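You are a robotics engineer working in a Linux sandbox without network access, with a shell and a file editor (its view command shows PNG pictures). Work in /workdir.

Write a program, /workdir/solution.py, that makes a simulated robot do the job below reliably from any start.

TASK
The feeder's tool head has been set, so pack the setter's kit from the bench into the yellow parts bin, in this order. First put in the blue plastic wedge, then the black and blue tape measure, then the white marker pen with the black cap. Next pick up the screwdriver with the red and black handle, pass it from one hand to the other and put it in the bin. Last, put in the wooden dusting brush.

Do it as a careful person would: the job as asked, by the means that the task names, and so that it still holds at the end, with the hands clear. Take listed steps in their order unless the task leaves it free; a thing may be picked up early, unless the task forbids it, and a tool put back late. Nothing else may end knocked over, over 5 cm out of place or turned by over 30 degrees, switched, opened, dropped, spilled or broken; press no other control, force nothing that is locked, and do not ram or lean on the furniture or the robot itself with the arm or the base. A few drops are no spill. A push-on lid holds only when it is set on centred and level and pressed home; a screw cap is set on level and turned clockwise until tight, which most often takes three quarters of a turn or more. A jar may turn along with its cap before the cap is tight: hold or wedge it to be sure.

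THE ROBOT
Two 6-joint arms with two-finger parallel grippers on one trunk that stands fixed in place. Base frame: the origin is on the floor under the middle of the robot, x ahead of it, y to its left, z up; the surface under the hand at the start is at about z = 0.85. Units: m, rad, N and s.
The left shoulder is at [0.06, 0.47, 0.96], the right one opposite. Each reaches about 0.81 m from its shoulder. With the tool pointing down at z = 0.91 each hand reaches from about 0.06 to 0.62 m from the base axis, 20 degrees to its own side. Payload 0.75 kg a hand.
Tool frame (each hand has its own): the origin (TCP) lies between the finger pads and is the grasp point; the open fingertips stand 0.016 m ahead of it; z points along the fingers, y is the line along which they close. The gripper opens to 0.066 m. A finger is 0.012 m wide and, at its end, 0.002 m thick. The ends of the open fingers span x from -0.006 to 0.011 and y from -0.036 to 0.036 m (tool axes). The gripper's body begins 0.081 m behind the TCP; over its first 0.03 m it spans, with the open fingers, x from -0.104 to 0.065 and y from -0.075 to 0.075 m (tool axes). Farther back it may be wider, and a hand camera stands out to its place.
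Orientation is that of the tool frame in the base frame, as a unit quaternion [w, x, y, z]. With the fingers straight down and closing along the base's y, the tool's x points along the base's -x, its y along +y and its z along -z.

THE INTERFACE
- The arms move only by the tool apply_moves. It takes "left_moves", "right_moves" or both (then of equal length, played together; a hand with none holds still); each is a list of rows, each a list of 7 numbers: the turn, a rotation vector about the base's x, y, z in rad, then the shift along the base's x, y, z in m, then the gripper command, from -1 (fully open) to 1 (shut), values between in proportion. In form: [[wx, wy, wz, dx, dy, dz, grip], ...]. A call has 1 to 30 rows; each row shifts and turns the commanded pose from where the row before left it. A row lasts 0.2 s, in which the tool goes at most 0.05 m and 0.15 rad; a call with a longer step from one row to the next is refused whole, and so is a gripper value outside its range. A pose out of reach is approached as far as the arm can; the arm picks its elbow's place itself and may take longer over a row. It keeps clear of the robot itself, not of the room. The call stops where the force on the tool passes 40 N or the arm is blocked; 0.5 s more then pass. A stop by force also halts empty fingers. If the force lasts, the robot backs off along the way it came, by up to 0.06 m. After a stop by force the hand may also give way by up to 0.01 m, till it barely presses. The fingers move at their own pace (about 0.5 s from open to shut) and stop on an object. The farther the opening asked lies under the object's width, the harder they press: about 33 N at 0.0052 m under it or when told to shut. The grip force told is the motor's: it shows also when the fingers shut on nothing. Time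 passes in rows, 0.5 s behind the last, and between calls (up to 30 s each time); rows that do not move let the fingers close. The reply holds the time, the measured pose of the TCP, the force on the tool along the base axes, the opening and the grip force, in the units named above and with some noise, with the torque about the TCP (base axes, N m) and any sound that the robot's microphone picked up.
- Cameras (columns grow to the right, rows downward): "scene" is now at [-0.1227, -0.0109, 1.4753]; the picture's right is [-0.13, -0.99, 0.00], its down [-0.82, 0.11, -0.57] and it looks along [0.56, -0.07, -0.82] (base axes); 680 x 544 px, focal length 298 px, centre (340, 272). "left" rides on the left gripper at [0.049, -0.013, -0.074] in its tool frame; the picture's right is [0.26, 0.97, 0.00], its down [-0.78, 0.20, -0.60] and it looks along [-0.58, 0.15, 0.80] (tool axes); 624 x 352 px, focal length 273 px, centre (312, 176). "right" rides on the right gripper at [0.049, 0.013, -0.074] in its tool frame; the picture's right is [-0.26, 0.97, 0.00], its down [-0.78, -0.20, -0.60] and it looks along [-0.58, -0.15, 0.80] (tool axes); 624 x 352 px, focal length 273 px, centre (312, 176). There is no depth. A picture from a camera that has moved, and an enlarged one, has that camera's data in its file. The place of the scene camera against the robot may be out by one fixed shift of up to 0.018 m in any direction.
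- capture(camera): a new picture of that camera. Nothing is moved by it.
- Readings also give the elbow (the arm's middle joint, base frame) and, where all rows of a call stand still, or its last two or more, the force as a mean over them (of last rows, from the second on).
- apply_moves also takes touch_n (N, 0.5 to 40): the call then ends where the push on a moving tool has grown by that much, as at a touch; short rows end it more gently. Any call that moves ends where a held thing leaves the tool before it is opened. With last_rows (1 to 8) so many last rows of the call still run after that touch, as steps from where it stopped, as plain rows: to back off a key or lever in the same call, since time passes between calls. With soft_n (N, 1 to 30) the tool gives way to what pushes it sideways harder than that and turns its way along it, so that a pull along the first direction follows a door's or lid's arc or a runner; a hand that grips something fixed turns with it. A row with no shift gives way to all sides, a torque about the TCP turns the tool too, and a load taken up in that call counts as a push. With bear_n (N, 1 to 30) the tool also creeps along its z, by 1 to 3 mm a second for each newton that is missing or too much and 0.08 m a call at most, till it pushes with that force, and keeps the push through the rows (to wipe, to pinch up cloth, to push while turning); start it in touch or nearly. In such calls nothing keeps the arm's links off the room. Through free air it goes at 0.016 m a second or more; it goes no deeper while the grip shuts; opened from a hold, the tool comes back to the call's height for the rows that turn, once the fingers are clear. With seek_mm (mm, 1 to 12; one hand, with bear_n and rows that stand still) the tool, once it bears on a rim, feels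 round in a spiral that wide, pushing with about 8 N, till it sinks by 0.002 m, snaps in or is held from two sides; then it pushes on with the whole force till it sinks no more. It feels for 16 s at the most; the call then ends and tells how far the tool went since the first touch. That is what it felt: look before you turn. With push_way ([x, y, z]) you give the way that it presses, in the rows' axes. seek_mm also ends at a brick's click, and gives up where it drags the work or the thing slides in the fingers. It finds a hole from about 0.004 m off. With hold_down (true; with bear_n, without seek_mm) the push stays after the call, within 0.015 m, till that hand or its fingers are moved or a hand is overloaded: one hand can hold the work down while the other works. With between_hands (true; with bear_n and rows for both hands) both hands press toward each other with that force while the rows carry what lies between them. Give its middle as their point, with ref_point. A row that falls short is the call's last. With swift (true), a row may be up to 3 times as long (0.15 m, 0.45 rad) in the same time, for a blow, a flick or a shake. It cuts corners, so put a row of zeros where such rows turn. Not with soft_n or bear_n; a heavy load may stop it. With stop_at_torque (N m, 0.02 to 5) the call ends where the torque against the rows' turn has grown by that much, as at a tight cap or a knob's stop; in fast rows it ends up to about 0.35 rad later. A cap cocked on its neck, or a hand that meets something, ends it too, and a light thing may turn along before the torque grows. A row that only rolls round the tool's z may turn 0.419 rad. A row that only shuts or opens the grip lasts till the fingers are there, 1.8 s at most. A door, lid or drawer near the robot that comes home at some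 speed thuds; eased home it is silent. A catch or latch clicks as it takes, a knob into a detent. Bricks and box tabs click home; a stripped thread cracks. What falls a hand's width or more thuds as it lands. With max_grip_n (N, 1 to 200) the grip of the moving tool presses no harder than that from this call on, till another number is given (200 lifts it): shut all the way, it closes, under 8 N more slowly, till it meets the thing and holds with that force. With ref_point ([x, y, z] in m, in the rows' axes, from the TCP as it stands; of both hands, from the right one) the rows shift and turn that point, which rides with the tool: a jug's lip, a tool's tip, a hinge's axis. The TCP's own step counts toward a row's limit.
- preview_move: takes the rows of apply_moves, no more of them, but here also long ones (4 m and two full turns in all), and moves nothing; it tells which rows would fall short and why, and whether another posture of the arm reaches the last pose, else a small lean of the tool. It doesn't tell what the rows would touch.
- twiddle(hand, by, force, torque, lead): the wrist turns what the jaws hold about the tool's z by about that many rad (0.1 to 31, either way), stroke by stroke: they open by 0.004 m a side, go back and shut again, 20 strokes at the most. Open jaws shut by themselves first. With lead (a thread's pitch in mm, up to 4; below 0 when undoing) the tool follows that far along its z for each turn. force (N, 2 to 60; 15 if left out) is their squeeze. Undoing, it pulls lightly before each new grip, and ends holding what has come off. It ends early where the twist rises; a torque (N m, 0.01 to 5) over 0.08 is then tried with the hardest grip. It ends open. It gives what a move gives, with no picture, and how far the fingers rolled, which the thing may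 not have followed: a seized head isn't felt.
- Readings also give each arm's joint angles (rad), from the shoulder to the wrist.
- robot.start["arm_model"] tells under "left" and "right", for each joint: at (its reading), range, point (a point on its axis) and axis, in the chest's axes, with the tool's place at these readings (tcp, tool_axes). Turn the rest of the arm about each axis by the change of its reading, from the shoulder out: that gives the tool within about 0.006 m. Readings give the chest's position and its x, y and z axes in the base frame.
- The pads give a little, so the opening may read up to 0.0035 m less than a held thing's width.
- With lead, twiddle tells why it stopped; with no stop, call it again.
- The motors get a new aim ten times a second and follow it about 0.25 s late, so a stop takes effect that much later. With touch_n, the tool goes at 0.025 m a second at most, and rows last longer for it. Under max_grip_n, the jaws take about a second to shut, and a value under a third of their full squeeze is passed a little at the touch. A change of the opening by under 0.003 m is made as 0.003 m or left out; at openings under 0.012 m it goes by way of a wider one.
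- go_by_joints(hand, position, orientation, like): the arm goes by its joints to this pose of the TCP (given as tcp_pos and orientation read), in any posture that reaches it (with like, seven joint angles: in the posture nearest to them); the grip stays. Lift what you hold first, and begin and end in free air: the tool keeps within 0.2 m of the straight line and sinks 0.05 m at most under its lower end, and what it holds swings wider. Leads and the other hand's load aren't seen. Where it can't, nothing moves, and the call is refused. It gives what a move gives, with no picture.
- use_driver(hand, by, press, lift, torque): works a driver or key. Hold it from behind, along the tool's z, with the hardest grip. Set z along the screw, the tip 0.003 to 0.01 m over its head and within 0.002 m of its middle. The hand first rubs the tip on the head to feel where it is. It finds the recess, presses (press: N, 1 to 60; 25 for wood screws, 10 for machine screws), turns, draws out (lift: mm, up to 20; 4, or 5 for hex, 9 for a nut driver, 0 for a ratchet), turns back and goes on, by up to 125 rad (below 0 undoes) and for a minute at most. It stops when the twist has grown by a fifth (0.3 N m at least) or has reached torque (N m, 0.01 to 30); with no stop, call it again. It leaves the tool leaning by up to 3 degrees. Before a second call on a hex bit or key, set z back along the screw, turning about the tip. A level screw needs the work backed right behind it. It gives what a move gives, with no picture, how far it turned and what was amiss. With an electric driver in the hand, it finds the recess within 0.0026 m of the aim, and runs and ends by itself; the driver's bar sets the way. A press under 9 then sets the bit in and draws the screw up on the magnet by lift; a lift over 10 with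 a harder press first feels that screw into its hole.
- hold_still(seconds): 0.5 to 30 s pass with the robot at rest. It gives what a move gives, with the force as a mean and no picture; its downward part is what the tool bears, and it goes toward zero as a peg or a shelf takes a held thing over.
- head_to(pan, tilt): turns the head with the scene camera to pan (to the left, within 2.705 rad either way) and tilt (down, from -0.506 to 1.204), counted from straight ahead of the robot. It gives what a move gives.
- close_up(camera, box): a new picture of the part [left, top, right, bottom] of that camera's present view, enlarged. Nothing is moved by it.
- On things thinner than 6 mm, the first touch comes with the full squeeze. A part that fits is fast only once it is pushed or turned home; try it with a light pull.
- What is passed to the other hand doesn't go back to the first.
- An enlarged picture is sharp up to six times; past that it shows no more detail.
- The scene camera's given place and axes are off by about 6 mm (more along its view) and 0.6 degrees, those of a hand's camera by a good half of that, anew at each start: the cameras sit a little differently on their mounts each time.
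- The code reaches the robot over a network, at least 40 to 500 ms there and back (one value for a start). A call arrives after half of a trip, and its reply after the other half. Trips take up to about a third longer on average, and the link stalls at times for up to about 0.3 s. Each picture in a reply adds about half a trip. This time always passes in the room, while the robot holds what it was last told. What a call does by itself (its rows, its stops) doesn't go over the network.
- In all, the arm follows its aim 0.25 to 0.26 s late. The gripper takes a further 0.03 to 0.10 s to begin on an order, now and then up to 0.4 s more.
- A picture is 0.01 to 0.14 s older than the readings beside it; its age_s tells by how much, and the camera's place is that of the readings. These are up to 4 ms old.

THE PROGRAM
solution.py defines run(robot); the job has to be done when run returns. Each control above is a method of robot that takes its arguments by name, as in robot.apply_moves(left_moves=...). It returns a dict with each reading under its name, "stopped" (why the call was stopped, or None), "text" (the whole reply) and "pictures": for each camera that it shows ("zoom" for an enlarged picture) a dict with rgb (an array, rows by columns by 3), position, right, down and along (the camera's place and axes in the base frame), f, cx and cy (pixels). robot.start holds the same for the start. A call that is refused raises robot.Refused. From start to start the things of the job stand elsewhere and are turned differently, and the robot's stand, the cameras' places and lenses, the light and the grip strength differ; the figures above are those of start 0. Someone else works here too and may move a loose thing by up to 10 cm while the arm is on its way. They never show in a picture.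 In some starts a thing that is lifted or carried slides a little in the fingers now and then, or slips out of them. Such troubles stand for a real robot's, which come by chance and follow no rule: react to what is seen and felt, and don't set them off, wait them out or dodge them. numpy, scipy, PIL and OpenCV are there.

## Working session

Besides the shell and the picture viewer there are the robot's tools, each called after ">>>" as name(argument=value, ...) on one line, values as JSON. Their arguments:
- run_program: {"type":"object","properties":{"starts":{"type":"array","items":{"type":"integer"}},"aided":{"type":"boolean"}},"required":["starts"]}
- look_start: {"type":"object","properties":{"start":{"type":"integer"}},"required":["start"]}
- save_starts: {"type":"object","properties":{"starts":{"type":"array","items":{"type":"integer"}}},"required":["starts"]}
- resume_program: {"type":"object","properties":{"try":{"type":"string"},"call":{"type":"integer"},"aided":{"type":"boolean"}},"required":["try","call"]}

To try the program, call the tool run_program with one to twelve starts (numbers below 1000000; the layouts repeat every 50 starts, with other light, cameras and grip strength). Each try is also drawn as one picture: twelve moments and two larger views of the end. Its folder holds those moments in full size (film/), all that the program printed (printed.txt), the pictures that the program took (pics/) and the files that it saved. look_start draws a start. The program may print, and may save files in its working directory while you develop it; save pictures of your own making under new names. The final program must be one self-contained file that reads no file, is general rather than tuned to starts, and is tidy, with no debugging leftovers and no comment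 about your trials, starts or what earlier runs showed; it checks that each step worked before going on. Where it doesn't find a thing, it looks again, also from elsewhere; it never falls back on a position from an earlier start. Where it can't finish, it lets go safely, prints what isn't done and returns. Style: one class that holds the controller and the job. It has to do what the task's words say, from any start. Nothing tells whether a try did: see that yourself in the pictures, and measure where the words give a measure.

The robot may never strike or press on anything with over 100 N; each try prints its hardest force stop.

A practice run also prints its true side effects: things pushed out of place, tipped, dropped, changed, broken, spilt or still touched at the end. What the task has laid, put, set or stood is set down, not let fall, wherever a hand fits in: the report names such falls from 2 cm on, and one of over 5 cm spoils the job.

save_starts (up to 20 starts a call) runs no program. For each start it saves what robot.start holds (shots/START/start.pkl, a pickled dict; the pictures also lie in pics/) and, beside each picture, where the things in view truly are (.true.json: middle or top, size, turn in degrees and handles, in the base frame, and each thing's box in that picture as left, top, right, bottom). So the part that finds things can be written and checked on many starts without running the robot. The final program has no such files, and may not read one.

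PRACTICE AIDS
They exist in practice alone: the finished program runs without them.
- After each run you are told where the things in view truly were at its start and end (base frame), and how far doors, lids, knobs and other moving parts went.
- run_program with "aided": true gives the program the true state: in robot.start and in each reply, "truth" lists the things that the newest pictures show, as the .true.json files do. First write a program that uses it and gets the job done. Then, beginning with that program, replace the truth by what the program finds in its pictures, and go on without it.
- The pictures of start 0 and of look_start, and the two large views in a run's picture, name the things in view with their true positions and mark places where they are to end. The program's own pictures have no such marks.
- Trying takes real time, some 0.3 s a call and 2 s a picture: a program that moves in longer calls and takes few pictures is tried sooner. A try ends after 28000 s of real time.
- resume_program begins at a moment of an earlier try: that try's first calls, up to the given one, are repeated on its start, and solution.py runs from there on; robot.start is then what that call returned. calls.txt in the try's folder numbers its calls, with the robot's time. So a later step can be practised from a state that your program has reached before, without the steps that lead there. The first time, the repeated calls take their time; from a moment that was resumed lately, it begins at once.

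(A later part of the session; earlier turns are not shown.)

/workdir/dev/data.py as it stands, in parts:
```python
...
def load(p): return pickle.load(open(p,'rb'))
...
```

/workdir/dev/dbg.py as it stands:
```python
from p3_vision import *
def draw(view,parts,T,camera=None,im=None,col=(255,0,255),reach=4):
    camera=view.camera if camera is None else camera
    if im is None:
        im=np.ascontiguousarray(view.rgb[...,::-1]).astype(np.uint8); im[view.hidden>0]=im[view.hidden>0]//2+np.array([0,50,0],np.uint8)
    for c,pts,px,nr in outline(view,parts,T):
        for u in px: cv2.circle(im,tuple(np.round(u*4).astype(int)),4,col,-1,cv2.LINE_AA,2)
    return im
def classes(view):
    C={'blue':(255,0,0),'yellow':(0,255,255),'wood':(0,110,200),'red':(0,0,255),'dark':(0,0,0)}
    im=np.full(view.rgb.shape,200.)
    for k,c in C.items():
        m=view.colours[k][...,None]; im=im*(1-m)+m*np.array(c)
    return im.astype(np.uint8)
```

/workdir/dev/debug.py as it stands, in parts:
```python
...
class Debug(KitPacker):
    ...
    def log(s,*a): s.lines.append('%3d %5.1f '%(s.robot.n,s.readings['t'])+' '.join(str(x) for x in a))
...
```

>>> run_program(starts=[270,274,232,259,264,213,227,320,296,297,240,244], aided=true)

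```text
start 270: the program ran to its end; ended at 726 s after 448 calls; force stops 0; side effects: none; picture: runs/050_start270/film.png
truly, at the start (base frame, m): pile wedge middle [0.51, 0.334, 0.861], turned -90.0 degrees; parts bin middle [0.525, -0.025, 0.912], turned 122.0 degrees; tape measure middle [0.366, -0.312, 0.883], turned -17.0 degrees; marker pen middle [0.359, 0.356, 0.859], turned -166.0 degrees; cross screwdriver middle [0.55, -0.3, 0.865], turned -90.0 degrees; dusting brush middle [0.69, 0.402, 0.873], turned -179.0 degrees
truly, at the end (base frame, m): parts bin middle [0.526, -0.025, 0.912], turned 122.0 degrees; tape measure middle [0.553, 0.03, 0.87], turned -57.0 degrees; marker pen middle [0.534, -0.085, 0.862], turned 32.0 degrees; cross screwdriver middle [0.542, -0.036, 0.88], turned 38.0 degrees; dusting brush middle [0.488, -0.025, 0.894], turned 7.0 degrees
packed 5 pick 9 lost 0 setdown 4 stop: 0 cpu 93

start 274: the program ran to its end; ended at 658 s after 423 calls; force stops 0; side effects: none; picture: runs/050_start274/film.png
truly, at the start (base frame, m): pile wedge middle [0.477, 0.384, 0.861], turned 116.0 degrees; parts bin middle [0.563, -0.051, 0.912], turned -6.0 degrees; tape measure middle [0.363, -0.165, 0.883], turned 26.0 degrees; marker pen middle [0.527, 0.233, 0.859], turned -116.0 degrees; cross screwdriver middle [0.52, -0.315, 0.865], turned -66.0 degrees; dusting brush middle [0.634, 0.317, 0.873], turned -97.0 degrees
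truly, at the end (base frame, m): pile wedge middle [0.566, -0.022, 0.865], turned -44.0 degrees; parts bin middle [0.562, -0.05, 0.912], turned -5.0 degrees; tape measure middle [0.576, -0.125, 0.887], turned 17.0 degrees; cross screwdriver middle [0.552, -0.024, 0.879], turned -134.0 degrees; dusting brush middle [0.556, -0.089, 0.892], turned -152.0 degrees
packed 5 pick 8 lost 0 setdown 3 stop: 0 cpu 96

start 232: the program ran to its end; ended at 660 s after 422 calls; force stops 0; side effects: none; picture: runs/050_start232/film.png
truly, at the start (base frame, m): pile wedge middle [0.452, 0.36, 0.861], turned 156.0 degrees; parts bin middle [0.603, -0.039, 0.912], turned 19.0 degrees; tape measure middle [0.482, -0.293, 0.883], turned -122.0 degrees; marker pen middle [0.472, 0.212, 0.859], turned 111.0 degrees; cross screwdriver middle [0.55, -0.3, 0.865], turned -90.0 degrees; dusting brush middle [0.649, 0.221, 0.873], turned 98.0 degrees
truly, at the end (base frame, m): pile wedge middle [0.613, -0.08, 0.875], turned 19.0 degrees; parts bin middle [0.601, -0.04, 0.912], turned 19.0 degrees; tape measure middle [0.639, -0.113, 0.887], turned -165.0 degrees; marker pen middle [0.587, -0.058, 0.881], turned 152.0 degrees; cross screwdriver middle [0.591, -0.049, 0.89], turned -113.0 degrees; dusting brush middle [0.577, -0.007, 0.908], turned -45.0 degrees
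packed 5 pick 9 lost 0 setdown 3 stop: 0 cpu 88

start 259: the program ran to its end; ended at 665 s after 434 calls; force stops 0; side effects: none; picture: runs/050_start259/film.png
truly, at the start (base frame, m): pile wedge middle [0.512, 0.211, 0.861], turned -99.0 degrees; parts bin middle [0.512, -0.066, 0.912], turned 102.0 degrees; tape measure middle [0.411, -0.39, 0.883], turned -4.0 degrees; marker pen middle [0.378, 0.325, 0.859], turned 78.0 degrees; cross screwdriver middle [0.513, -0.309, 0.865], turned -93.0 degrees; dusting brush middle [0.553, 0.345, 0.873], turned -32.0 degrees
truly, at the end (base frame, m): pile wedge middle [0.534, -0.039, 0.865], turned -155.0 degrees; parts bin middle [0.517, -0.062, 0.912], turned 102.0 degrees; tape measure middle [0.586, -0.014, 0.875], turned 102.0 degrees; marker pen middle [0.524, -0.098, 0.863], turned 11.0 degrees; cross screwdriver middle [0.491, -0.059, 0.882], turned 163.0 degrees; dusting brush middle [0.492, -0.023, 0.897], turned -175.0 degrees
truly, parts that move: spray bottle trigger turns from 0 (shut) to 20 (open) degrees: -0 at the start, -0 to -0 on the way, -0 at the end
packed 5 pick 10 lost 0 setdown 3 stop: 0 cpu 90

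start 264: the program ran to its end; ended at 638 s after 399 calls; force stops 0; side effects: none; picture: runs/050_start264/film.png
truly, at the start (base frame, m): pile wedge middle [0.4, 0.379, 0.861], turned 167.0 degrees; parts bin middle [0.465, -0.076, 0.912], turned -27.0 degrees; tape measure middle [0.301, -0.321, 0.883], turned 149.0 degrees; marker pen middle [0.416, 0.175, 0.859], turned -8.0 degrees; cross screwdriver middle [0.418, -0.441, 0.865], turned -114.0 degrees; dusting brush middle [0.525, 0.207, 0.873], turned -91.0 degrees; pile ticket middle [0.53, -0.3, 0.85], its own corners [[0.49, -0.238, 0.85], [0.494, -0.365, 0.85], [0.57, -0.362, 0.851], [0.566, -0.235, 0.85]], 100% lying open
truly, at the end (base frame, m): pile wedge middle [0.472, -0.042, 0.865], turned -116.0 degrees; parts bin middle [0.463, -0.073, 0.912], turned -26.0 degrees; tape measure middle [0.406, -0.132, 0.887], turned -23.0 degrees; marker pen middle [0.509, 0.017, 0.865], turned 153.0 degrees; cross screwdriver middle [0.473, -0.053, 0.879], turned 103.0 degrees; dusting brush middle [0.425, -0.049, 0.892], turned -116.0 degrees; pile ticket middle [0.53, -0.45, 0.85], its own corners [[0.495, -0.385, 0.85], [0.489, -0.512, 0.85], [0.565, -0.516, 0.85], [0.571, -0.389, 0.851]], 100% lying open
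packed 5 pick 8 lost 0 setdown 2 stop: 0 cpu 82

start 213: the program ran to its end; ended at 756 s after 418 calls; force stops 0; side effects: none; picture: runs/050_start213/film.png
truly, at the start (base frame, m): pile wedge middle [0.368, 0.326, 0.861], turned 141.0 degrees; parts bin middle [0.502, -0.08, 0.912], turned -23.0 degrees; tape measure middle [0.268, -0.301, 0.883], turned -79.0 degrees; marker pen middle [0.348, 0.186, 0.859], turned 1.0 degrees; cross screwdriver middle [0.405, -0.338, 0.865], turned -125.0 degrees; dusting brush middle [0.551, 0.183, 0.873], turned -83.0 degrees
truly, at the end (base frame, m): parts bin middle [0.503, -0.078, 0.912], turned -23.0 degrees; tape measure middle [0.447, -0.139, 0.887], turned -20.0 degrees; dusting brush middle [0.503, -0.124, 0.906], turned 96.0 degrees; pile ticket middle [0.53, -0.5, 0.85], its own corners [[0.495, -0.435, 0.85], [0.489, -0.562, 0.85], [0.565, -0.566, 0.85], [0.571, -0.439, 0.851]], 100% lying open; pile ticket middle [0.53, -0.35, 0.85], its own corners [[0.49, -0.288, 0.85], [0.494, -0.415, 0.85], [0.57, -0.412, 0.851], [0.566, -0.285, 0.85]], 100% lying open; wiping cloth middle [0.567, 0.498, 0.851], its own corners [[0.461, 0.618, 0.851], [0.464, 0.381, 0.851], [0.665, 0.381, 0.851], [0.662, 0.618, 0.851]], 100% lying open
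packed 5 pick 9 lost 0 setdown 3 stop: 0 cpu 91

start 227: the program ran to its end; ended at 726 s after 444 calls; force stops 0; side effects: wedge was dropped, not set down; pile wedge was let fall 7 cm into its place; picture: runs/050_start227/film.png
truly, at the start (base frame, m): pile wedge middle [0.434, 0.116, 0.861], turned 84.0 degrees; parts bin middle [0.527, -0.09, 0.912], turned -68.0 degrees; tape measure middle [0.307, -0.352, 0.883], turned -76.0 degrees; marker pen middle [0.33, 0.373, 0.859], turned 96.0 degrees; cross screwdriver middle [0.505, -0.332, 0.865], turned 85.0 degrees; dusting brush middle [0.581, 0.293, 0.873], turned 79.0 degrees
truly, at the end (base frame, m): pile wedge middle [0.495, -0.082, 0.865], turned 66.0 degrees; parts bin middle [0.507, -0.086, 0.912], turned -66.0 degrees; tape measure middle [0.469, -0.137, 0.892], turned 15.0 degrees; marker pen middle [0.485, -0.104, 0.871], turned 11.0 degrees; dusting brush middle [0.496, -0.082, 0.896], turned -164.0 degrees
The blue wedge slipped out of the fingers into the bin.
packed 5 pick 10 lost 1 setdown 4 stop: 1 cpu 102

start 320: the program ran to its end; ended at 680 s after 461 calls; force stops 0; side effects: pile wedge was let fall 2 cm into its place; picture: runs/050_start320/film.png
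truly, at the start (base frame, m): pile wedge middle [0.51, 0.334, 0.861], turned -90.0 degrees; parts bin middle [0.525, -0.025, 0.912], turned 122.0 degrees; tape measure middle [0.366, -0.312, 0.883], turned -17.0 degrees; marker pen middle [0.359, 0.356, 0.859], turned -166.0 degrees; cross screwdriver middle [0.55, -0.3, 0.865], turned -90.0 degrees; dusting brush middle [0.69, 0.402, 0.873], turned -179.0 degrees
truly, at the end (base frame, m): parts bin middle [0.526, -0.025, 0.912], turned 123.0 degrees; tape measure middle [0.565, 0.037, 0.87], turned -57.0 degrees; marker pen middle [0.55, -0.081, 0.863], turned -149.0 degrees; cross screwdriver middle [0.551, -0.061, 0.876], turned 19.0 degrees; dusting brush middle [0.53, -0.031, 0.888], turned -167.0 degrees
packed 5 pick 10 lost 0 setdown 4 stop: 0 cpu 96

start 296: the program ran to its end; ended at 507 s after 331 calls; force stops 0; side effects: none; picture: runs/050_start296/film.png
truly, at the start (base frame, m): pile wedge middle [0.485, 0.442, 0.861], turned 162.0 degrees; parts bin middle [0.398, 0.043, 0.912], turned -93.0 degrees; tape measure middle [0.396, -0.313, 0.883], turned -131.0 degrees; marker pen middle [0.426, 0.318, 0.859], turned 112.0 degrees; cross screwdriver middle [0.529, -0.114, 0.865], turned 164.0 degrees; dusting brush middle [0.706, 0.258, 0.873], turned -1.0 degrees
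truly, at the end (base frame, m): pile wedge middle [0.358, 0.056, 0.865], turned -3.0 degrees; parts bin middle [0.398, 0.042, 0.912], turned -93.0 degrees; tape measure middle [0.453, 0.012, 0.881], turned 74.0 degrees; marker pen middle [0.318, 0.051, 0.871], turned 65.0 degrees; cross screwdriver middle [0.392, 0.063, 0.882], turned 20.0 degrees; dusting brush middle [0.423, 0.06, 0.901], turned 27.0 degrees
packed 5 pick 6 lost 0 setdown 0 stop: 1 cpu 65

start 297: the program ran to its end; ended at 543 s after 345 calls; force stops 0; side effects: pile wedge was let fall 2 cm into its place; picture: runs/050_start297/film.png
truly, at the start (base frame, m): pile wedge middle [0.442, 0.15, 0.861], turned -136.0 degrees; parts bin middle [0.439, -0.014, 0.912], turned -85.0 degrees; tape measure middle [0.387, -0.198, 0.883], turned 35.0 degrees; marker pen middle [0.396, 0.341, 0.859], turned -121.0 degrees; cross screwdriver middle [0.464, -0.384, 0.865], turned -35.0 degrees; dusting brush middle [0.657, 0.12, 0.873], turned -127.0 degrees
truly, at the end (base frame, m): pile wedge middle [0.399, -0.018, 0.865], turned -38.0 degrees; parts bin middle [0.439, -0.014, 0.912], turned -85.0 degrees; tape measure middle [0.49, 0.024, 0.87], turned 95.0 degrees; marker pen middle [0.365, -0.027, 0.869], turned 122.0 degrees; cross screwdriver middle [0.439, 0.004, 0.874], turned -18.0 degrees; dusting brush middle [0.482, -0.036, 0.897], turned 170.0 degrees
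truly, parts that move: spray bottle trigger turns from 0 (shut) to 20 (open) degrees: -0 at the start, -0 to -0 on the way, -0 at the end
packed 5 pick 7 lost 0 setdown 0 stop: 1 cpu 79

start 240: the program ran to its end; ended at 531 s after 320 calls; force stops 0; side effects: none; picture: runs/050_start240/film.png
truly, at the start (base frame, m): pile wedge middle [0.432, 0.153, 0.861], turned -149.0 degrees; parts bin middle [0.356, -0.055, 0.912], turned -80.0 degrees; tape measure middle [0.312, -0.227, 0.883], turned -91.0 degrees; marker pen middle [0.378, 0.282, 0.859], turned -62.0 degrees; cross screwdriver middle [0.482, -0.315, 0.865], turned -85.0 degrees; dusting brush middle [0.595, 0.126, 0.873], turned 37.0 degrees
truly, at the end (base frame, m): pile wedge middle [0.325, -0.057, 0.865], turned -173.0 degrees; parts bin middle [0.357, -0.056, 0.912], turned -80.0 degrees; tape measure middle [0.448, -0.057, 0.887], turned 104.0 degrees; marker pen middle [0.401, -0.059, 0.864], turned -115.0 degrees; cross screwdriver middle [0.346, -0.033, 0.877], turned 27.0 degrees; dusting brush middle [0.345, -0.068, 0.888], turned -137.0 degrees
packed 5 pick 5 lost 0 setdown 0 stop: 0 cpu 58

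start 244: the program ran to its end; ended at 534 s after 318 calls; force stops 0; side effects: none; picture: runs/050_start244/film.png
truly, at the start (base frame, m): pile wedge middle [0.339, 0.333, 0.861], turned 17.0 degrees; parts bin middle [0.38, 0.05, 0.912], turned -90.0 degrees; tape measure middle [0.364, -0.128, 0.883], turned -29.0 degrees; marker pen middle [0.379, 0.214, 0.859], turned -93.0 degrees; cross screwdriver middle [0.448, -0.203, 0.865], turned 81.0 degrees; dusting brush middle [0.512, 0.378, 0.873], turned -105.0 degrees; pile ticket middle [0.53, -0.4, 0.85], its own corners [[0.495, -0.335, 0.85], [0.489, -0.461, 0.85], [0.565, -0.465, 0.85], [0.571, -0.339, 0.851]], 100% lying open; ticket pad middle [0.55, -0.57, 0.855], turned -86.0 degrees; pile ticket middle [0.53, -0.25, 0.85], its own corners [[0.49, -0.188, 0.85], [0.494, -0.315, 0.85], [0.57, -0.312, 0.851], [0.566, -0.185, 0.85]], 100% lying open
truly, at the end (base frame, m): pile wedge middle [0.405, 0.039, 0.865], turned -180.0 degrees; parts bin middle [0.381, 0.05, 0.912], turned -90.0 degrees; tape measure middle [0.457, 0.057, 0.875], turned 90.0 degrees; marker pen middle [0.346, 0.077, 0.863], turned 5.0 degrees; cross screwdriver middle [0.383, 0.03, 0.883], turned -28.0 degrees; dusting brush middle [0.382, 0.062, 0.905], turned -40.0 degrees; pile ticket middle [0.53, -0.4, 0.85], its own corners [[0.495, -0.335, 0.85], [0.489, -0.461, 0.85], [0.565, -0.465, 0.85], [0.571, -0.339, 0.851]], 100% lying open; ticket pad middle [0.55, -0.57, 0.855], turned -86.0 degrees
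packed 5 pick 5 lost 0 setdown 0 stop: 0 cpu 62
```

```bash
cd /workdir/runs/050_start227; grep -n "" log.txt | sed -n 1,140p | cut -c1-200
```

```text
1:  1   0.9 reset left lag 0 moved [ 0  0 -1] 
2:  3   5.0 reset right lag 0 moved [ 1  1 -3] 
3:  6   9.6 view 0 scene
4:  6   9.6   fuse bin q0.96 sh1.00  err [15  9] 0.2
5:  6   9.6   discover bin True
6:  6   9.6 SURVEY wedge brush screwdriver marker tape
7:  7   9.6 view 1 scene
8:  7   9.6   fuse wedge q1.00 sh1.00  err [14 12] -0.9
9:  7   9.6   discover wedge True
10:  7   9.6   fuse brush q0.99 sh1.00  err [18 13] -0.7
11:  7   9.6   discover brush True
12:  7   9.6   discover screwdriver False
13:  7   9.6   fuse marker q0.91 sh1.00  err [14 15] -0.6
14:  7   9.6   discover marker True
15:  7   9.6   discover tape False
16:  8   9.6 view 2 scene
17:  8   9.6   fuse bin q0.97 sh1.00  err [12  9] -0.1
18:  8   9.6   fuse screwdriver q0.76 sh0.99  err [ 6 10] -1.2
19:  8   9.6   discover screwdriver True
20:  8   9.6   fuse tape q0.94 sh1.00  err [9 8] -2.7
21:  8   9.6   discover tape True
22:  8   9.6 PLAN hold left screwdriver c97 fall 51 at -59
23:  8   9.6 PLAN hold left tape c96 fall 48 at -1
24:  8   9.6 PLAN hold right tape c30 fall 16 at 1
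25:  8   9.6 PICK wedge edge 0.266
26:  8   9.6 PLAN grasp left wedge (0.008, 0.028, 0.45) c104 True at 47 roll 0.0 d 492
27:  8   9.6 PLAN grasp right wedge (0.008, 0.028, 0.45) c109 True at 20 roll -8.3 d 589
28: 11  35.3 view 3 left
29: 11  35.3   fuse bin q0.60 sh0.80  err [8 2] 0.5
30: 11  35.3   discover bin True
31: 11  35.3   fuse wedge q1.00 sh0.81  err [1 1] 1.1
32: 14  46.5 view 4 left
33: 14  46.5   fuse bin q0.59 sh0.75 REJECT err [5 1] -0.3
34: 14  46.5   fuse bin q0.59 sh0.75  err [24  0] 0.5
35: 14  46.5   discover bin True
36: 14  46.5   fuse wedge q1.00 sh0.47  err [ 0 -1] 1.2
37: 14  46.5   fuse screwdriver q0.82 sh0.89  err [ 2 -2] -0.3
38: 17  55.9 view 5 left
39: 17  55.9   fuse bin q0.65 sh0.71  err [23 -3] -1.0
40: 17  55.9   fuse wedge q1.00 sh0.62  err [ 7 -4] 0.7
41: 20  62.1 view 6 scene
42: 20  62.1   fuse bin q0.78 sh1.00  err [16 -4] -0.5
43: 21  62.1 view 7 left
44: 21  62.1   fuse bin q1.00 sh0.54  err [ 7 -8] 0.4
45: 21  62.1   fuse wedge q1.00 sh1.00  err [-1 -5] 0.4
46: 21  62.1 PICK wedge edge 0.262
47: 21  62.1 PLAN grasp left wedge (0.008, 0.028, 0.45) c131 True at 20 roll 0.0 d 518
48: 21  62.1 PLAN grasp right wedge (0.008, 0.028, 0.45) c63 True at 20 roll -1.2 d 589
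49: 25  75.4 view 8 right
50: 25  75.4   fuse bin q0.67 sh0.80  err [10 -3] 0.3
51: 25  75.4   fuse screwdriver q0.91 sh0.92  err [ 4 -6] 1.0
52: 28  86.0 view 9 right
53: 28  86.0   fuse bin q0.73 sh0.83  err [14 -2] 0.6
54: 28  86.0   fuse brush q0.84 sh0.89  err [-2 -6] -0.7
55: 28  86.0   fuse screwdriver q0.88 sh0.47  err [ 4 -7] 0.1
56: 31  95.2 view 10 right
57: 31  95.2   fuse bin q0.80 sh0.81  err [15 -2] 0.5
58: 34 102.0 view 11 scene
59: 34 102.0   fuse bin q0.98 sh0.66  err [15 -2] 0.4
60: 35 102.0 view 12 right
61: 35 102.0   fuse brush q1.00 sh0.82  err [ 1 -6] -0.8
62: 35 102.0   fuse wedge q1.00 sh0.71  err [ 3 -3] 0.7
63: 37 105.4 view 13 right
64: 37 105.4   fuse brush q0.95 sh0.36  err [ 1 -6] -0.9
65: 37 105.4   fuse wedge q1.00 sh0.85  err [ 3 -4] 0.6
66: 38 107.3 grip right 66 -> 65.9 0.1
67: 40 109.2       stage z 883 [-1  1 -2] [-0.  -0.2  0.2] F [-21.6, -23.6, 0.2] lag -13 d 589
68: 41 110.2       stage z 878 [-1  0 -2] [-0.1 -0.1  0.2] F [-20.4, -24.6, 2.0] lag -13 d 589
69: 42 111.1       stage z 874 [0 1 2] [ 0.2 -0.3  0. ] F [-9.3, -11.3, 3.1] lag -10 d 589
70: 43 112.0       stage z 870 [ 0  0 -1] [ 0.2  0.3 -0.1] F [1.4, 2.6, 5.2] lag -3 d 589
71: 43 112.0 ease right [ 0  0 -1] [ 1.2 -0.4 -0.6] F [1.4, 2.6, 5.2]
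72: 45 114.9 grip right 0 -> 37.0 33.2
73: 47 116.4 view 14 right
74: 47 116.4 hold wedge q [1.0] moved [-1  0  0] [-0.1  1.6 -0.2] gap 37.0 ERR [ 2 -4 -1] yaw 0 slope 6/8
75: 47 116.4 PLAN place right c70 fall 43 [-3 22] [-53.7  23.6  -3.9] z 901 tilt 14.2
76: 47 116.4 PLAN hold left wedge c120 fall 57 at 51
77: 47 116.4 PLAN hold right wedge c32 fall 23 at 54
78: 48 116.4 view 15 scene
79: 48 116.4 PLAN SETDOWN right right [0.399 0.046 0.868] c 1
80: 49 121.8 reset right lag -39 moved [-1 -1 -9] 
81: 51 126.1 view 16 right
82: 51 126.1 hold wedge q [1.0] moved [0 0 0] [-0.  -0.  -0.1] gap 37.0 ERR [-2 -7  2] yaw 1 slope -1/1
83: 52 127.4       stage z 911 [-1 -1 -3] [-0.3  0.3 -0. ] F [-0.5, 0.0, 3.7] lag -4 d 509
84: 53 128.4       stage z 897 [-1 -3 -4] [-0.5  0.4 -0.3] F [1.4, 3.9, 5.2] lag -4 d 506
85: 54 129.3       stage z 883 [-1 -2 -4] [-0.7  0.6 -0.1] F [1.0, 2.3, 5.3] lag -4 d 504
86: 55 130.3       stage z 879 [ 0 -2 -4] [-0.2  0.2 -0.4] F [2.7, 3.3, 6.2] lag -5 d 504
87: 56 131.2       stage z 874 [ 0 -1 -2] [-0.1  0.1 -0.2] F [-7.7, -16.4, 3.3] lag -11 d 503
88: 57 132.1       stage z 869 [ 0 -1 -1] [-0.1 -0.1  0.1] F [1.7, 2.2, 7.0] lag -2 d 503
89: 57 132.1 ease right [ 0 -1 -1] [-0.1 -0.1  0.1] F [1.7, 2.2, 7.0]
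90: 57 132.1 RELEASE wedge lowest -4 middle 4 balance 4
91: 58 134.0 grip right 0 -> 37.8 3.0
92: 59 135.5 grip right 57 -> 56.4 0.0
93: 62 139.1 PICK wedge edge 0.266
94: 62 139.1 PLAN grasp left wedge (0.008, 0.028, 0.45) c127 True at 20 roll 0.0 d 556
95: 62 139.1 PLAN grasp right wedge (0.008, 0.028, 0.45) c48 True at 22 roll 0.9 d 580
96: 65 146.7 view 17 scene
97: 65 146.7   fuse bin q0.90 sh0.36  err [13 -3] 0.2
98: 66 146.7 view 18 right
99: 66 146.7   fuse bin q0.95 sh0.34  err [12 -3] 0.5
100: 66 146.7   fuse brush q0.97 sh0.51  err [ 0 -6] -0.7
101: 66 146.7   fuse wedge q1.00 sh0.89  err [ 6 -5] 1.3
102: 68 148.9 view 19 right
103: 68 148.9   fuse brush q1.00 sh0.51  err [ 0 -6] -0.7
104: 68 148.9   fuse wedge q1.00 sh0.78  err [ 6 -6] 1.3
105: 69 150.7 grip right 66 -> 65.7 0.0
106: 71 152.8       stage z 900 [-1 -2 -5] [-0.5  0.4 -0.3] F [5.4, 6.9, 5.7] lag -6 d 583
107: 72 153.8       stage z 885 [-1 -3 -5] [-0.6  0.5 -0. ] F [4.3, 7.6, 6.6] lag -5 d 580
108: 73 154.8       stage z 880 [ 0 -1  0] [-0.  -0.2 -0. ] F [-11.7, -16.5, 1.3] lag -9 d 579
109: 74 155.7       stage z 876 [0 0 0] [ 0.2 -0.1 -0.1] F [0.7, 2.0, 4.7] lag -4 d 579
110: 75 156.7       stage z 871 [0 0 0] [ 0.1 -0.2  0. ] F [-9.9, -17.4, 1.0] lag -9 d 578
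111: 75 156.7 ease right [0 0 0] [ 0.1 -0.2  0. ] F [-9.9, -17.4, 1.0]
112: 77 159.5 grip right 0 -> 37.0 32.9
113: 79 160.9 view 20 right
114: 79 160.9 hold wedge q [1.0] moved [0 0 0] [ 0.   0.3 -0.2] gap 37.0 ERR [-2 -8  1] yaw 1 slope 4/5
115: 79 160.9 PLAN place right c45 fall 35 [-8 19] [-57.7   1.7  -3.7] z 902 tilt 14.8
116: 79 160.9 PLAN hold left wedge c127 fall 59 at 51
117: 79 160.9 PLAN hold right wedge c32 fall 23 at 52
118: 80 160.9 view 21 scene
119: 80 160.9 PLAN SETDOWN right right [ 0.407 -0.249  0.871] c 1
120: 81 167.1 reset right lag -32 moved [ 0  0 -4] 
121: 83 171.4 view 22 right
122: 83 171.4 hold wedge q [1.0] moved [0 0 0] [-0. -0.  0.] gap 37.0 ERR [-4 -6  0] yaw 1 slope -0/1
123: 84 172.8       stage z 914 [-2 -1  1] [ 0.  -0.   0.2] F [1.7, 2.4, 6.3] lag 1 d 394
124: 85 173.8       stage z 900 [-1 -2  1] [ 0.1  0.1 -0.1] F [1.6, 2.4, 6.7] lag 0 d 389
125: 86 174.7       stage z 886 [-2 -2  0] [0.2 0.2 0. ] F [2.8, 0.6, 5.6] lag 0 d 385
126: 87 175.7       stage z 882 [-1 -1  1] [ 0.  -0.2 -0.2] F [-10.3, -9.2, 1.0] lag -5 d 384
127: 88 176.6       stage z 877 [0 1 3] [ 0.3 -0.4  0.5] F [1.4, 2.0, 6.7] lag 0 d 383
128: 89 177.6       stage z 872 [-1 -1  0] [ 0.2 -0.   0. ] F [1.9, 2.6, 6.4] lag -1 d 381
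129: 89 177.6 ease right [-1 -1  0] [ 0.2 -0.   0. ] F [1.9, 2.6, 6.4]
130: 89 177.6 RELEASE wedge lowest -3 middle 5 balance 5
131: 90 178.9 grip right 0 -> 37.6 5.8
132: 91 180.5 grip right 57 -> 56.6 0.0
133: 94 184.1 PICK wedge edge 0.266
134: 94 184.1 PLAN grasp right wedge (0.008, 0.028, 0.45) c36 True at 24 roll -0.1 d 429
135: 97 188.5 view 23 scene
136: 97 188.5   fuse bin q0.78 sh1.00  err [11 -4] 0.5
137: 98 188.5 view 24 right
138: 98 188.5   fuse screwdriver q0.88 sh0.47  err [ 2 -7] 0.2
139: 98 188.5   fuse wedge q1.00 sh0.90  err [ 3 -8] 0.4
140:100 190.6 view 25 right
```

View /workdir/runs/050_start227/film.png

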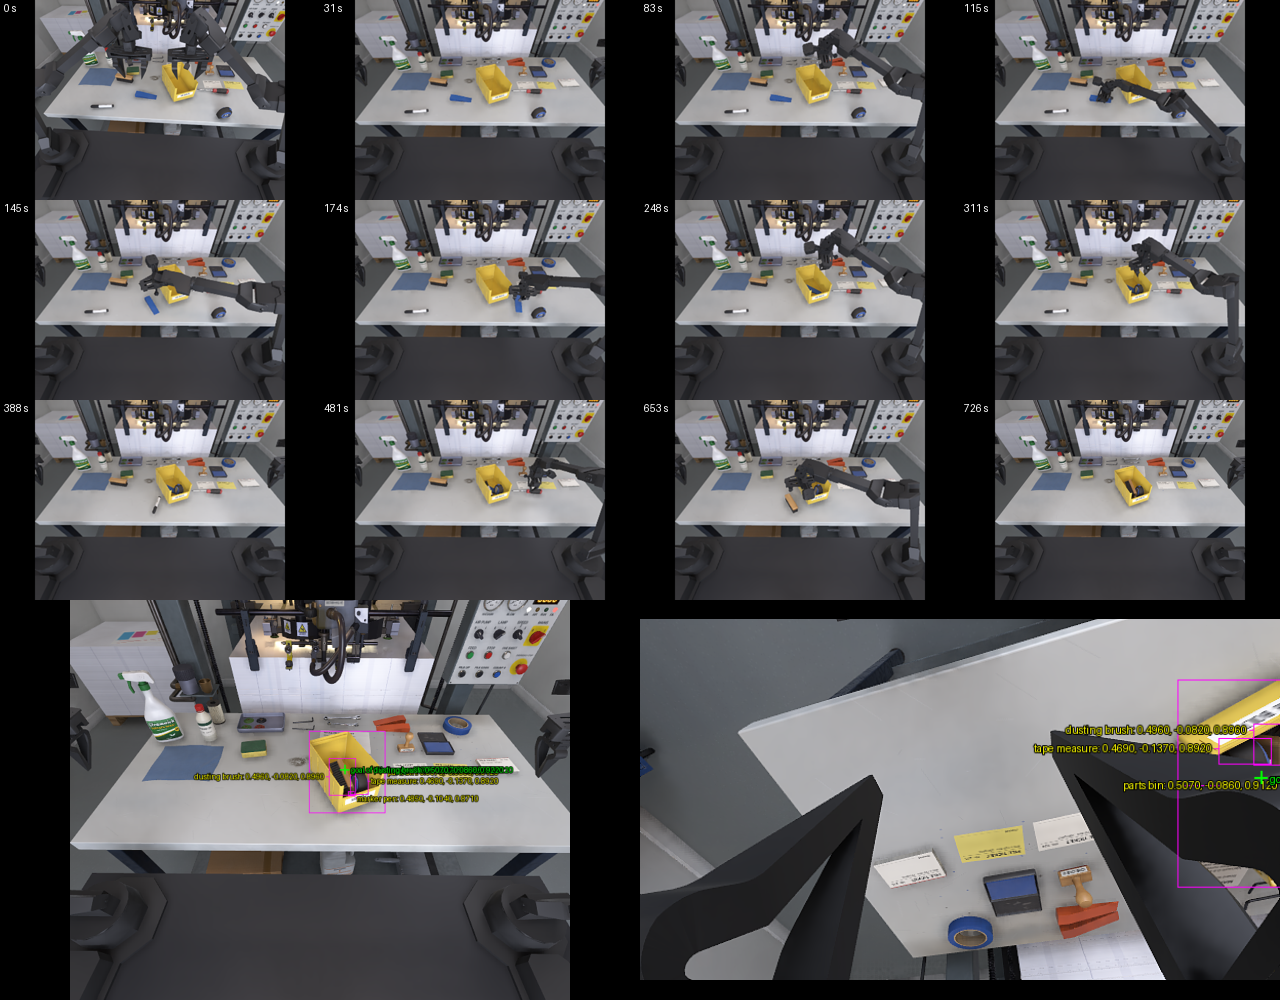

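```bash
cd /workdir/runs/050_start227; grep -n "" log.txt | sed -n 140,215p | cut -c1-200
```

```text
140:100 190.6 view 25 right
141:100 190.6   fuse screwdriver q0.84 sh0.30  err [ 2 -7] 0.4
142:100 190.6   fuse wedge q1.00 sh0.76  err [ 3 -8] 0.4
143:101 192.4 grip right 66 -> 65.7 0.0
144:103 194.2       stage z 927 [-1 -1 -1] [-0.1  0.1 -0. ] F [3.0, 1.9, 7.0] lag -1 d 445
145:104 195.2       stage z 913 [-1 -1  0] [-0.1  0.2  0.1] F [3.0, 0.7, 7.2] lag 0 d 441
146:105 196.2       stage z 899 [-1  1  1] [-0.1  0.  -0.2] F [3.1, 0.3, 6.4] lag 1 d 436
147:106 197.1       stage z 885 [-1  0  0] [-0.1  0.3  0.1] F [2.8, 2.1, 5.8] lag 0 d 432
148:107 198.1       stage z 880 [-1  0 -1] [-0.2  0.3  0.1] F [2.7, 1.8, 6.2] lag -1 d 430
149:108 199.0       stage z 876 [0 0 0] [-0.1 -0.  -0.2] F [3.1, 2.2, 6.3] lag 0 d 429
150:109 199.9       stage z 871 [-1  0  0] [-0.   0.1  0.1] F [2.5, 2.4, 6.0] lag 0 d 428
151:109 199.9 ease right [-1  0  0] [-0.   0.1  0.1] F [2.5, 2.4, 6.0]
152:111 203.2 grip right 0 -> 37.0 32.9
153:113 204.5 view 26 right
154:113 204.5 hold wedge q [1.0] moved [-1  0 -1] [ 0.1 -0.2  0. ] gap 37.0 ERR [-5 -8  1] yaw 0 slope 0/0
155:113 204.5 PLAN place right c40 fall 31 [-4 14] [-52.8 -13.6  -4.4] z 902 tilt 16.7
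156:115 209.4 view 27 right
157:115 209.4 hold wedge q [0.65, 0.64] moved [7 2 5] [-0.5  4.4  0.7] gap 37.0 ERR [10 -6 -8] yaw -1 slope 30/34
158:116 209.4 view 28 scene
159:116 209.4   fuse bin q0.78 sh0.95  err [12 -4] 0.5
160:116 209.4 PLAN place right c34 fall 27 [-11  19] [-61.4 -11.5  -5.2] z 903 tilt 18.6
161:118 213.1       stage z 1079 [ 0  0 -5] [-0.3  0.3 -0. ] F [2.4, 2.3, 5.5] lag -5 d 571
162:119 214.0       stage z 1064 [ 0  0 -3] [-0.3  0.2 -0.1] F [3.8, 2.4, 6.4] lag -4 d 569
163:120 215.0       stage z 1050 [-1  0 -4] [-0.1  0.5  0.1] F [-0.6, 0.0, 3.9] lag -5 d 567
164:121 216.1       stage z 1035 [ 1 -2 -5] [-0.3  0.1 -0.3] F [-0.5, -1.9, 2.7] lag -6 d 565
165:122 217.0       stage z 1020 [0 0 0] [ 0.1 -0.1  0.1] F [-17.7, -14.0, -7.6] lag -9 d 564
166:123 218.0       stage z 1006 [-1 -2 -4] [-0.5  0.5 -0.2] F [4.2, 2.8, 6.3] lag -4 d 563
167:124 219.1       stage z 991 [ 0  0 -4] [-0.3  0.2  0.2] F [-19.5, -15.9, -7.6] lag -10 d 562
168:125 220.0       stage z 976 [ 0 -1  1] [-0.1 -0.3 -0.3] F [1.9, 1.1, 3.8] lag -2 d 562
169:126 220.0    stop: stopped in row 1 (right hand): the held thing left the tool; the commanded pose is now the
170:127 222.6 reset right lag 0 moved [-1  0 -5] 
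171:127 222.6       stage z 962 [-1  0 -3] [-0.1  0.3  0.3] F [-7.4, -4.4, 0.7] lag -5 d 562
172:127 222.6 ease right [-1  0 55] [ 3.3 -4.2  0.4] F [-7.4, -4.4, 0.7]
173:128 223.8 LOST right
174:129 225.6 SURVEY wedge
175:131 230.2 view 29 scene
176:131 230.2   fuse brush q0.97 sh1.00  err [ 2 -5] -0.6
177:131 230.2   fuse marker q0.94 sh1.00  err [ 3 -3] -0.1
178:131 230.2   discover wedge False
179:132 230.2 view 30 scene
180:132 230.2   fuse bin q0.84 sh1.00  err [12 -4] 0.5
181:132 230.2   fuse screwdriver q0.71 sh0.99  err [ 3 -6] 0.4
182:132 230.2   fuse tape q0.85 sh1.00  err [13 -8] -3.3
183:132 230.2   discover wedge False
184:135 240.7 view 31 right
185:135 240.7   fuse bin q0.70 sh0.86  err [11 -4] 0.3
186:135 240.7   fuse screwdriver q0.93 sh0.70  err [ 3 -6] -0.5
187:138 251.7 view 32 right
188:138 251.7   fuse bin q0.77 sh0.82  err [12 -3] 0.5
189:138 251.7   fuse brush q0.76 sh0.67  err [ 1 -5] -0.9
190:138 251.7   fuse screwdriver q0.98 sh0.75  err [ 4 -6] -0.2
191:140 258.5 view 33 scene
192:140 258.5   fuse bin q0.79 sh1.00  err [12 -3] 0.4
193:140 258.5 INSPECT wedge True wed[ 3 -6  1] | fell 47 tilt 0
194:140 258.5 PLAN hold left screwdriver c123 fall 60 at -60
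195:140 258.5 PICK tape edge 0.266
196:140 258.5 PLAN grasp right tape (0.008, 0.028, 0.45) c37 True at -1 roll 0.0 d 311
197:143 268.4 view 34 scene
198:143 268.4   fuse bin q0.78 sh1.00  err [12 -3] 0.4
199:144 268.4 view 35 right
200:144 268.4   fuse screwdriver q0.67 sh0.43  err [ 4 -5] -0.3
201:144 268.4   fuse tape q0.94 sh1.00  err [ 5 -2] -0.9
202:146 270.7 view 36 right
203:146 270.7   fuse tape q0.96 sh1.00  err [ 4 -3] -0.3
204:147 272.4 grip right 65 -> 65.9 0.1
205:149 274.3       stage z 946 [-1  0  1] [ 0.2 -0.3  0. ] F [2.2, 0.6, 7.0] lag 2 d 325
206:150 275.3       stage z 932 [0 0 2] [ 0.  -0.3  0.1] F [0.4, -0.9, 7.6] lag 2 d 318
207:151 276.2       stage z 918 [-1  0  1] [-0.  -0.2 -0. ] F [2.0, 0.9, 7.0] lag 1 d 311
208:152 277.1       stage z 913 [-1  0  1] [-0.  -0.2  0.1] F [2.0, 1.2, 7.6] lag 2 d 309
209:153 278.1       stage z 908 [-1  0  1] [-0.  -0.2  0.3] F [0.6, 0.9, 7.9] lag 1 d 307
210:154 279.1       stage z 904 [0 0 1] [-0.2 -0.2  0.4] F [1.6, 2.3, 7.4] lag 2 d 305
211:154 279.1 ease right [0 0 1] [-0.2 -0.2  0.4] F [1.6, 2.3, 7.4]
212:156 281.9 grip right 0 -> 31.5 33.4
213:158 283.2 view 37 right
214:158 283.2 hold tape q [0.49, 0.51] moved [0 0 0] [0. 0. 0.] gap 31.5 ERR [-3  3  1] yaw -1 slope 0/1
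215:158 283.2 PLAN place right c36 fall 21 [-25  65] [-92.9 -10.9  -9.8] z 915 tilt 9.8
```

```bash
cd /workdir/dev; python3 - <<'EOF'
import pickle
V=pickle.load(open('../runs/050_start227/log.pkl','rb'))
last=None
for i,v in enumerate(V):
    t=v['truth'].get('bin')
    if t and (last is None or abs(t['centre'][0]-last[0])+abs(t['centre'][1]-last[1])>0.0015):
        print(i,v['n'],v['tag'],t['centre'],t['yaw']); last=t['centre']
EOF
python3 sv.py 050_start227 3,4,5,6,26,27,28,31 2 640
```

```text
0 6 scene [0.527, -0.09, 0.912] -68.0
72 336 left [0.526, -0.088, 0.912] -68.0
74 346 left [0.522, -0.084, 0.912] -68.0
91 429 right [0.507, -0.086, 0.912] -66.0
```

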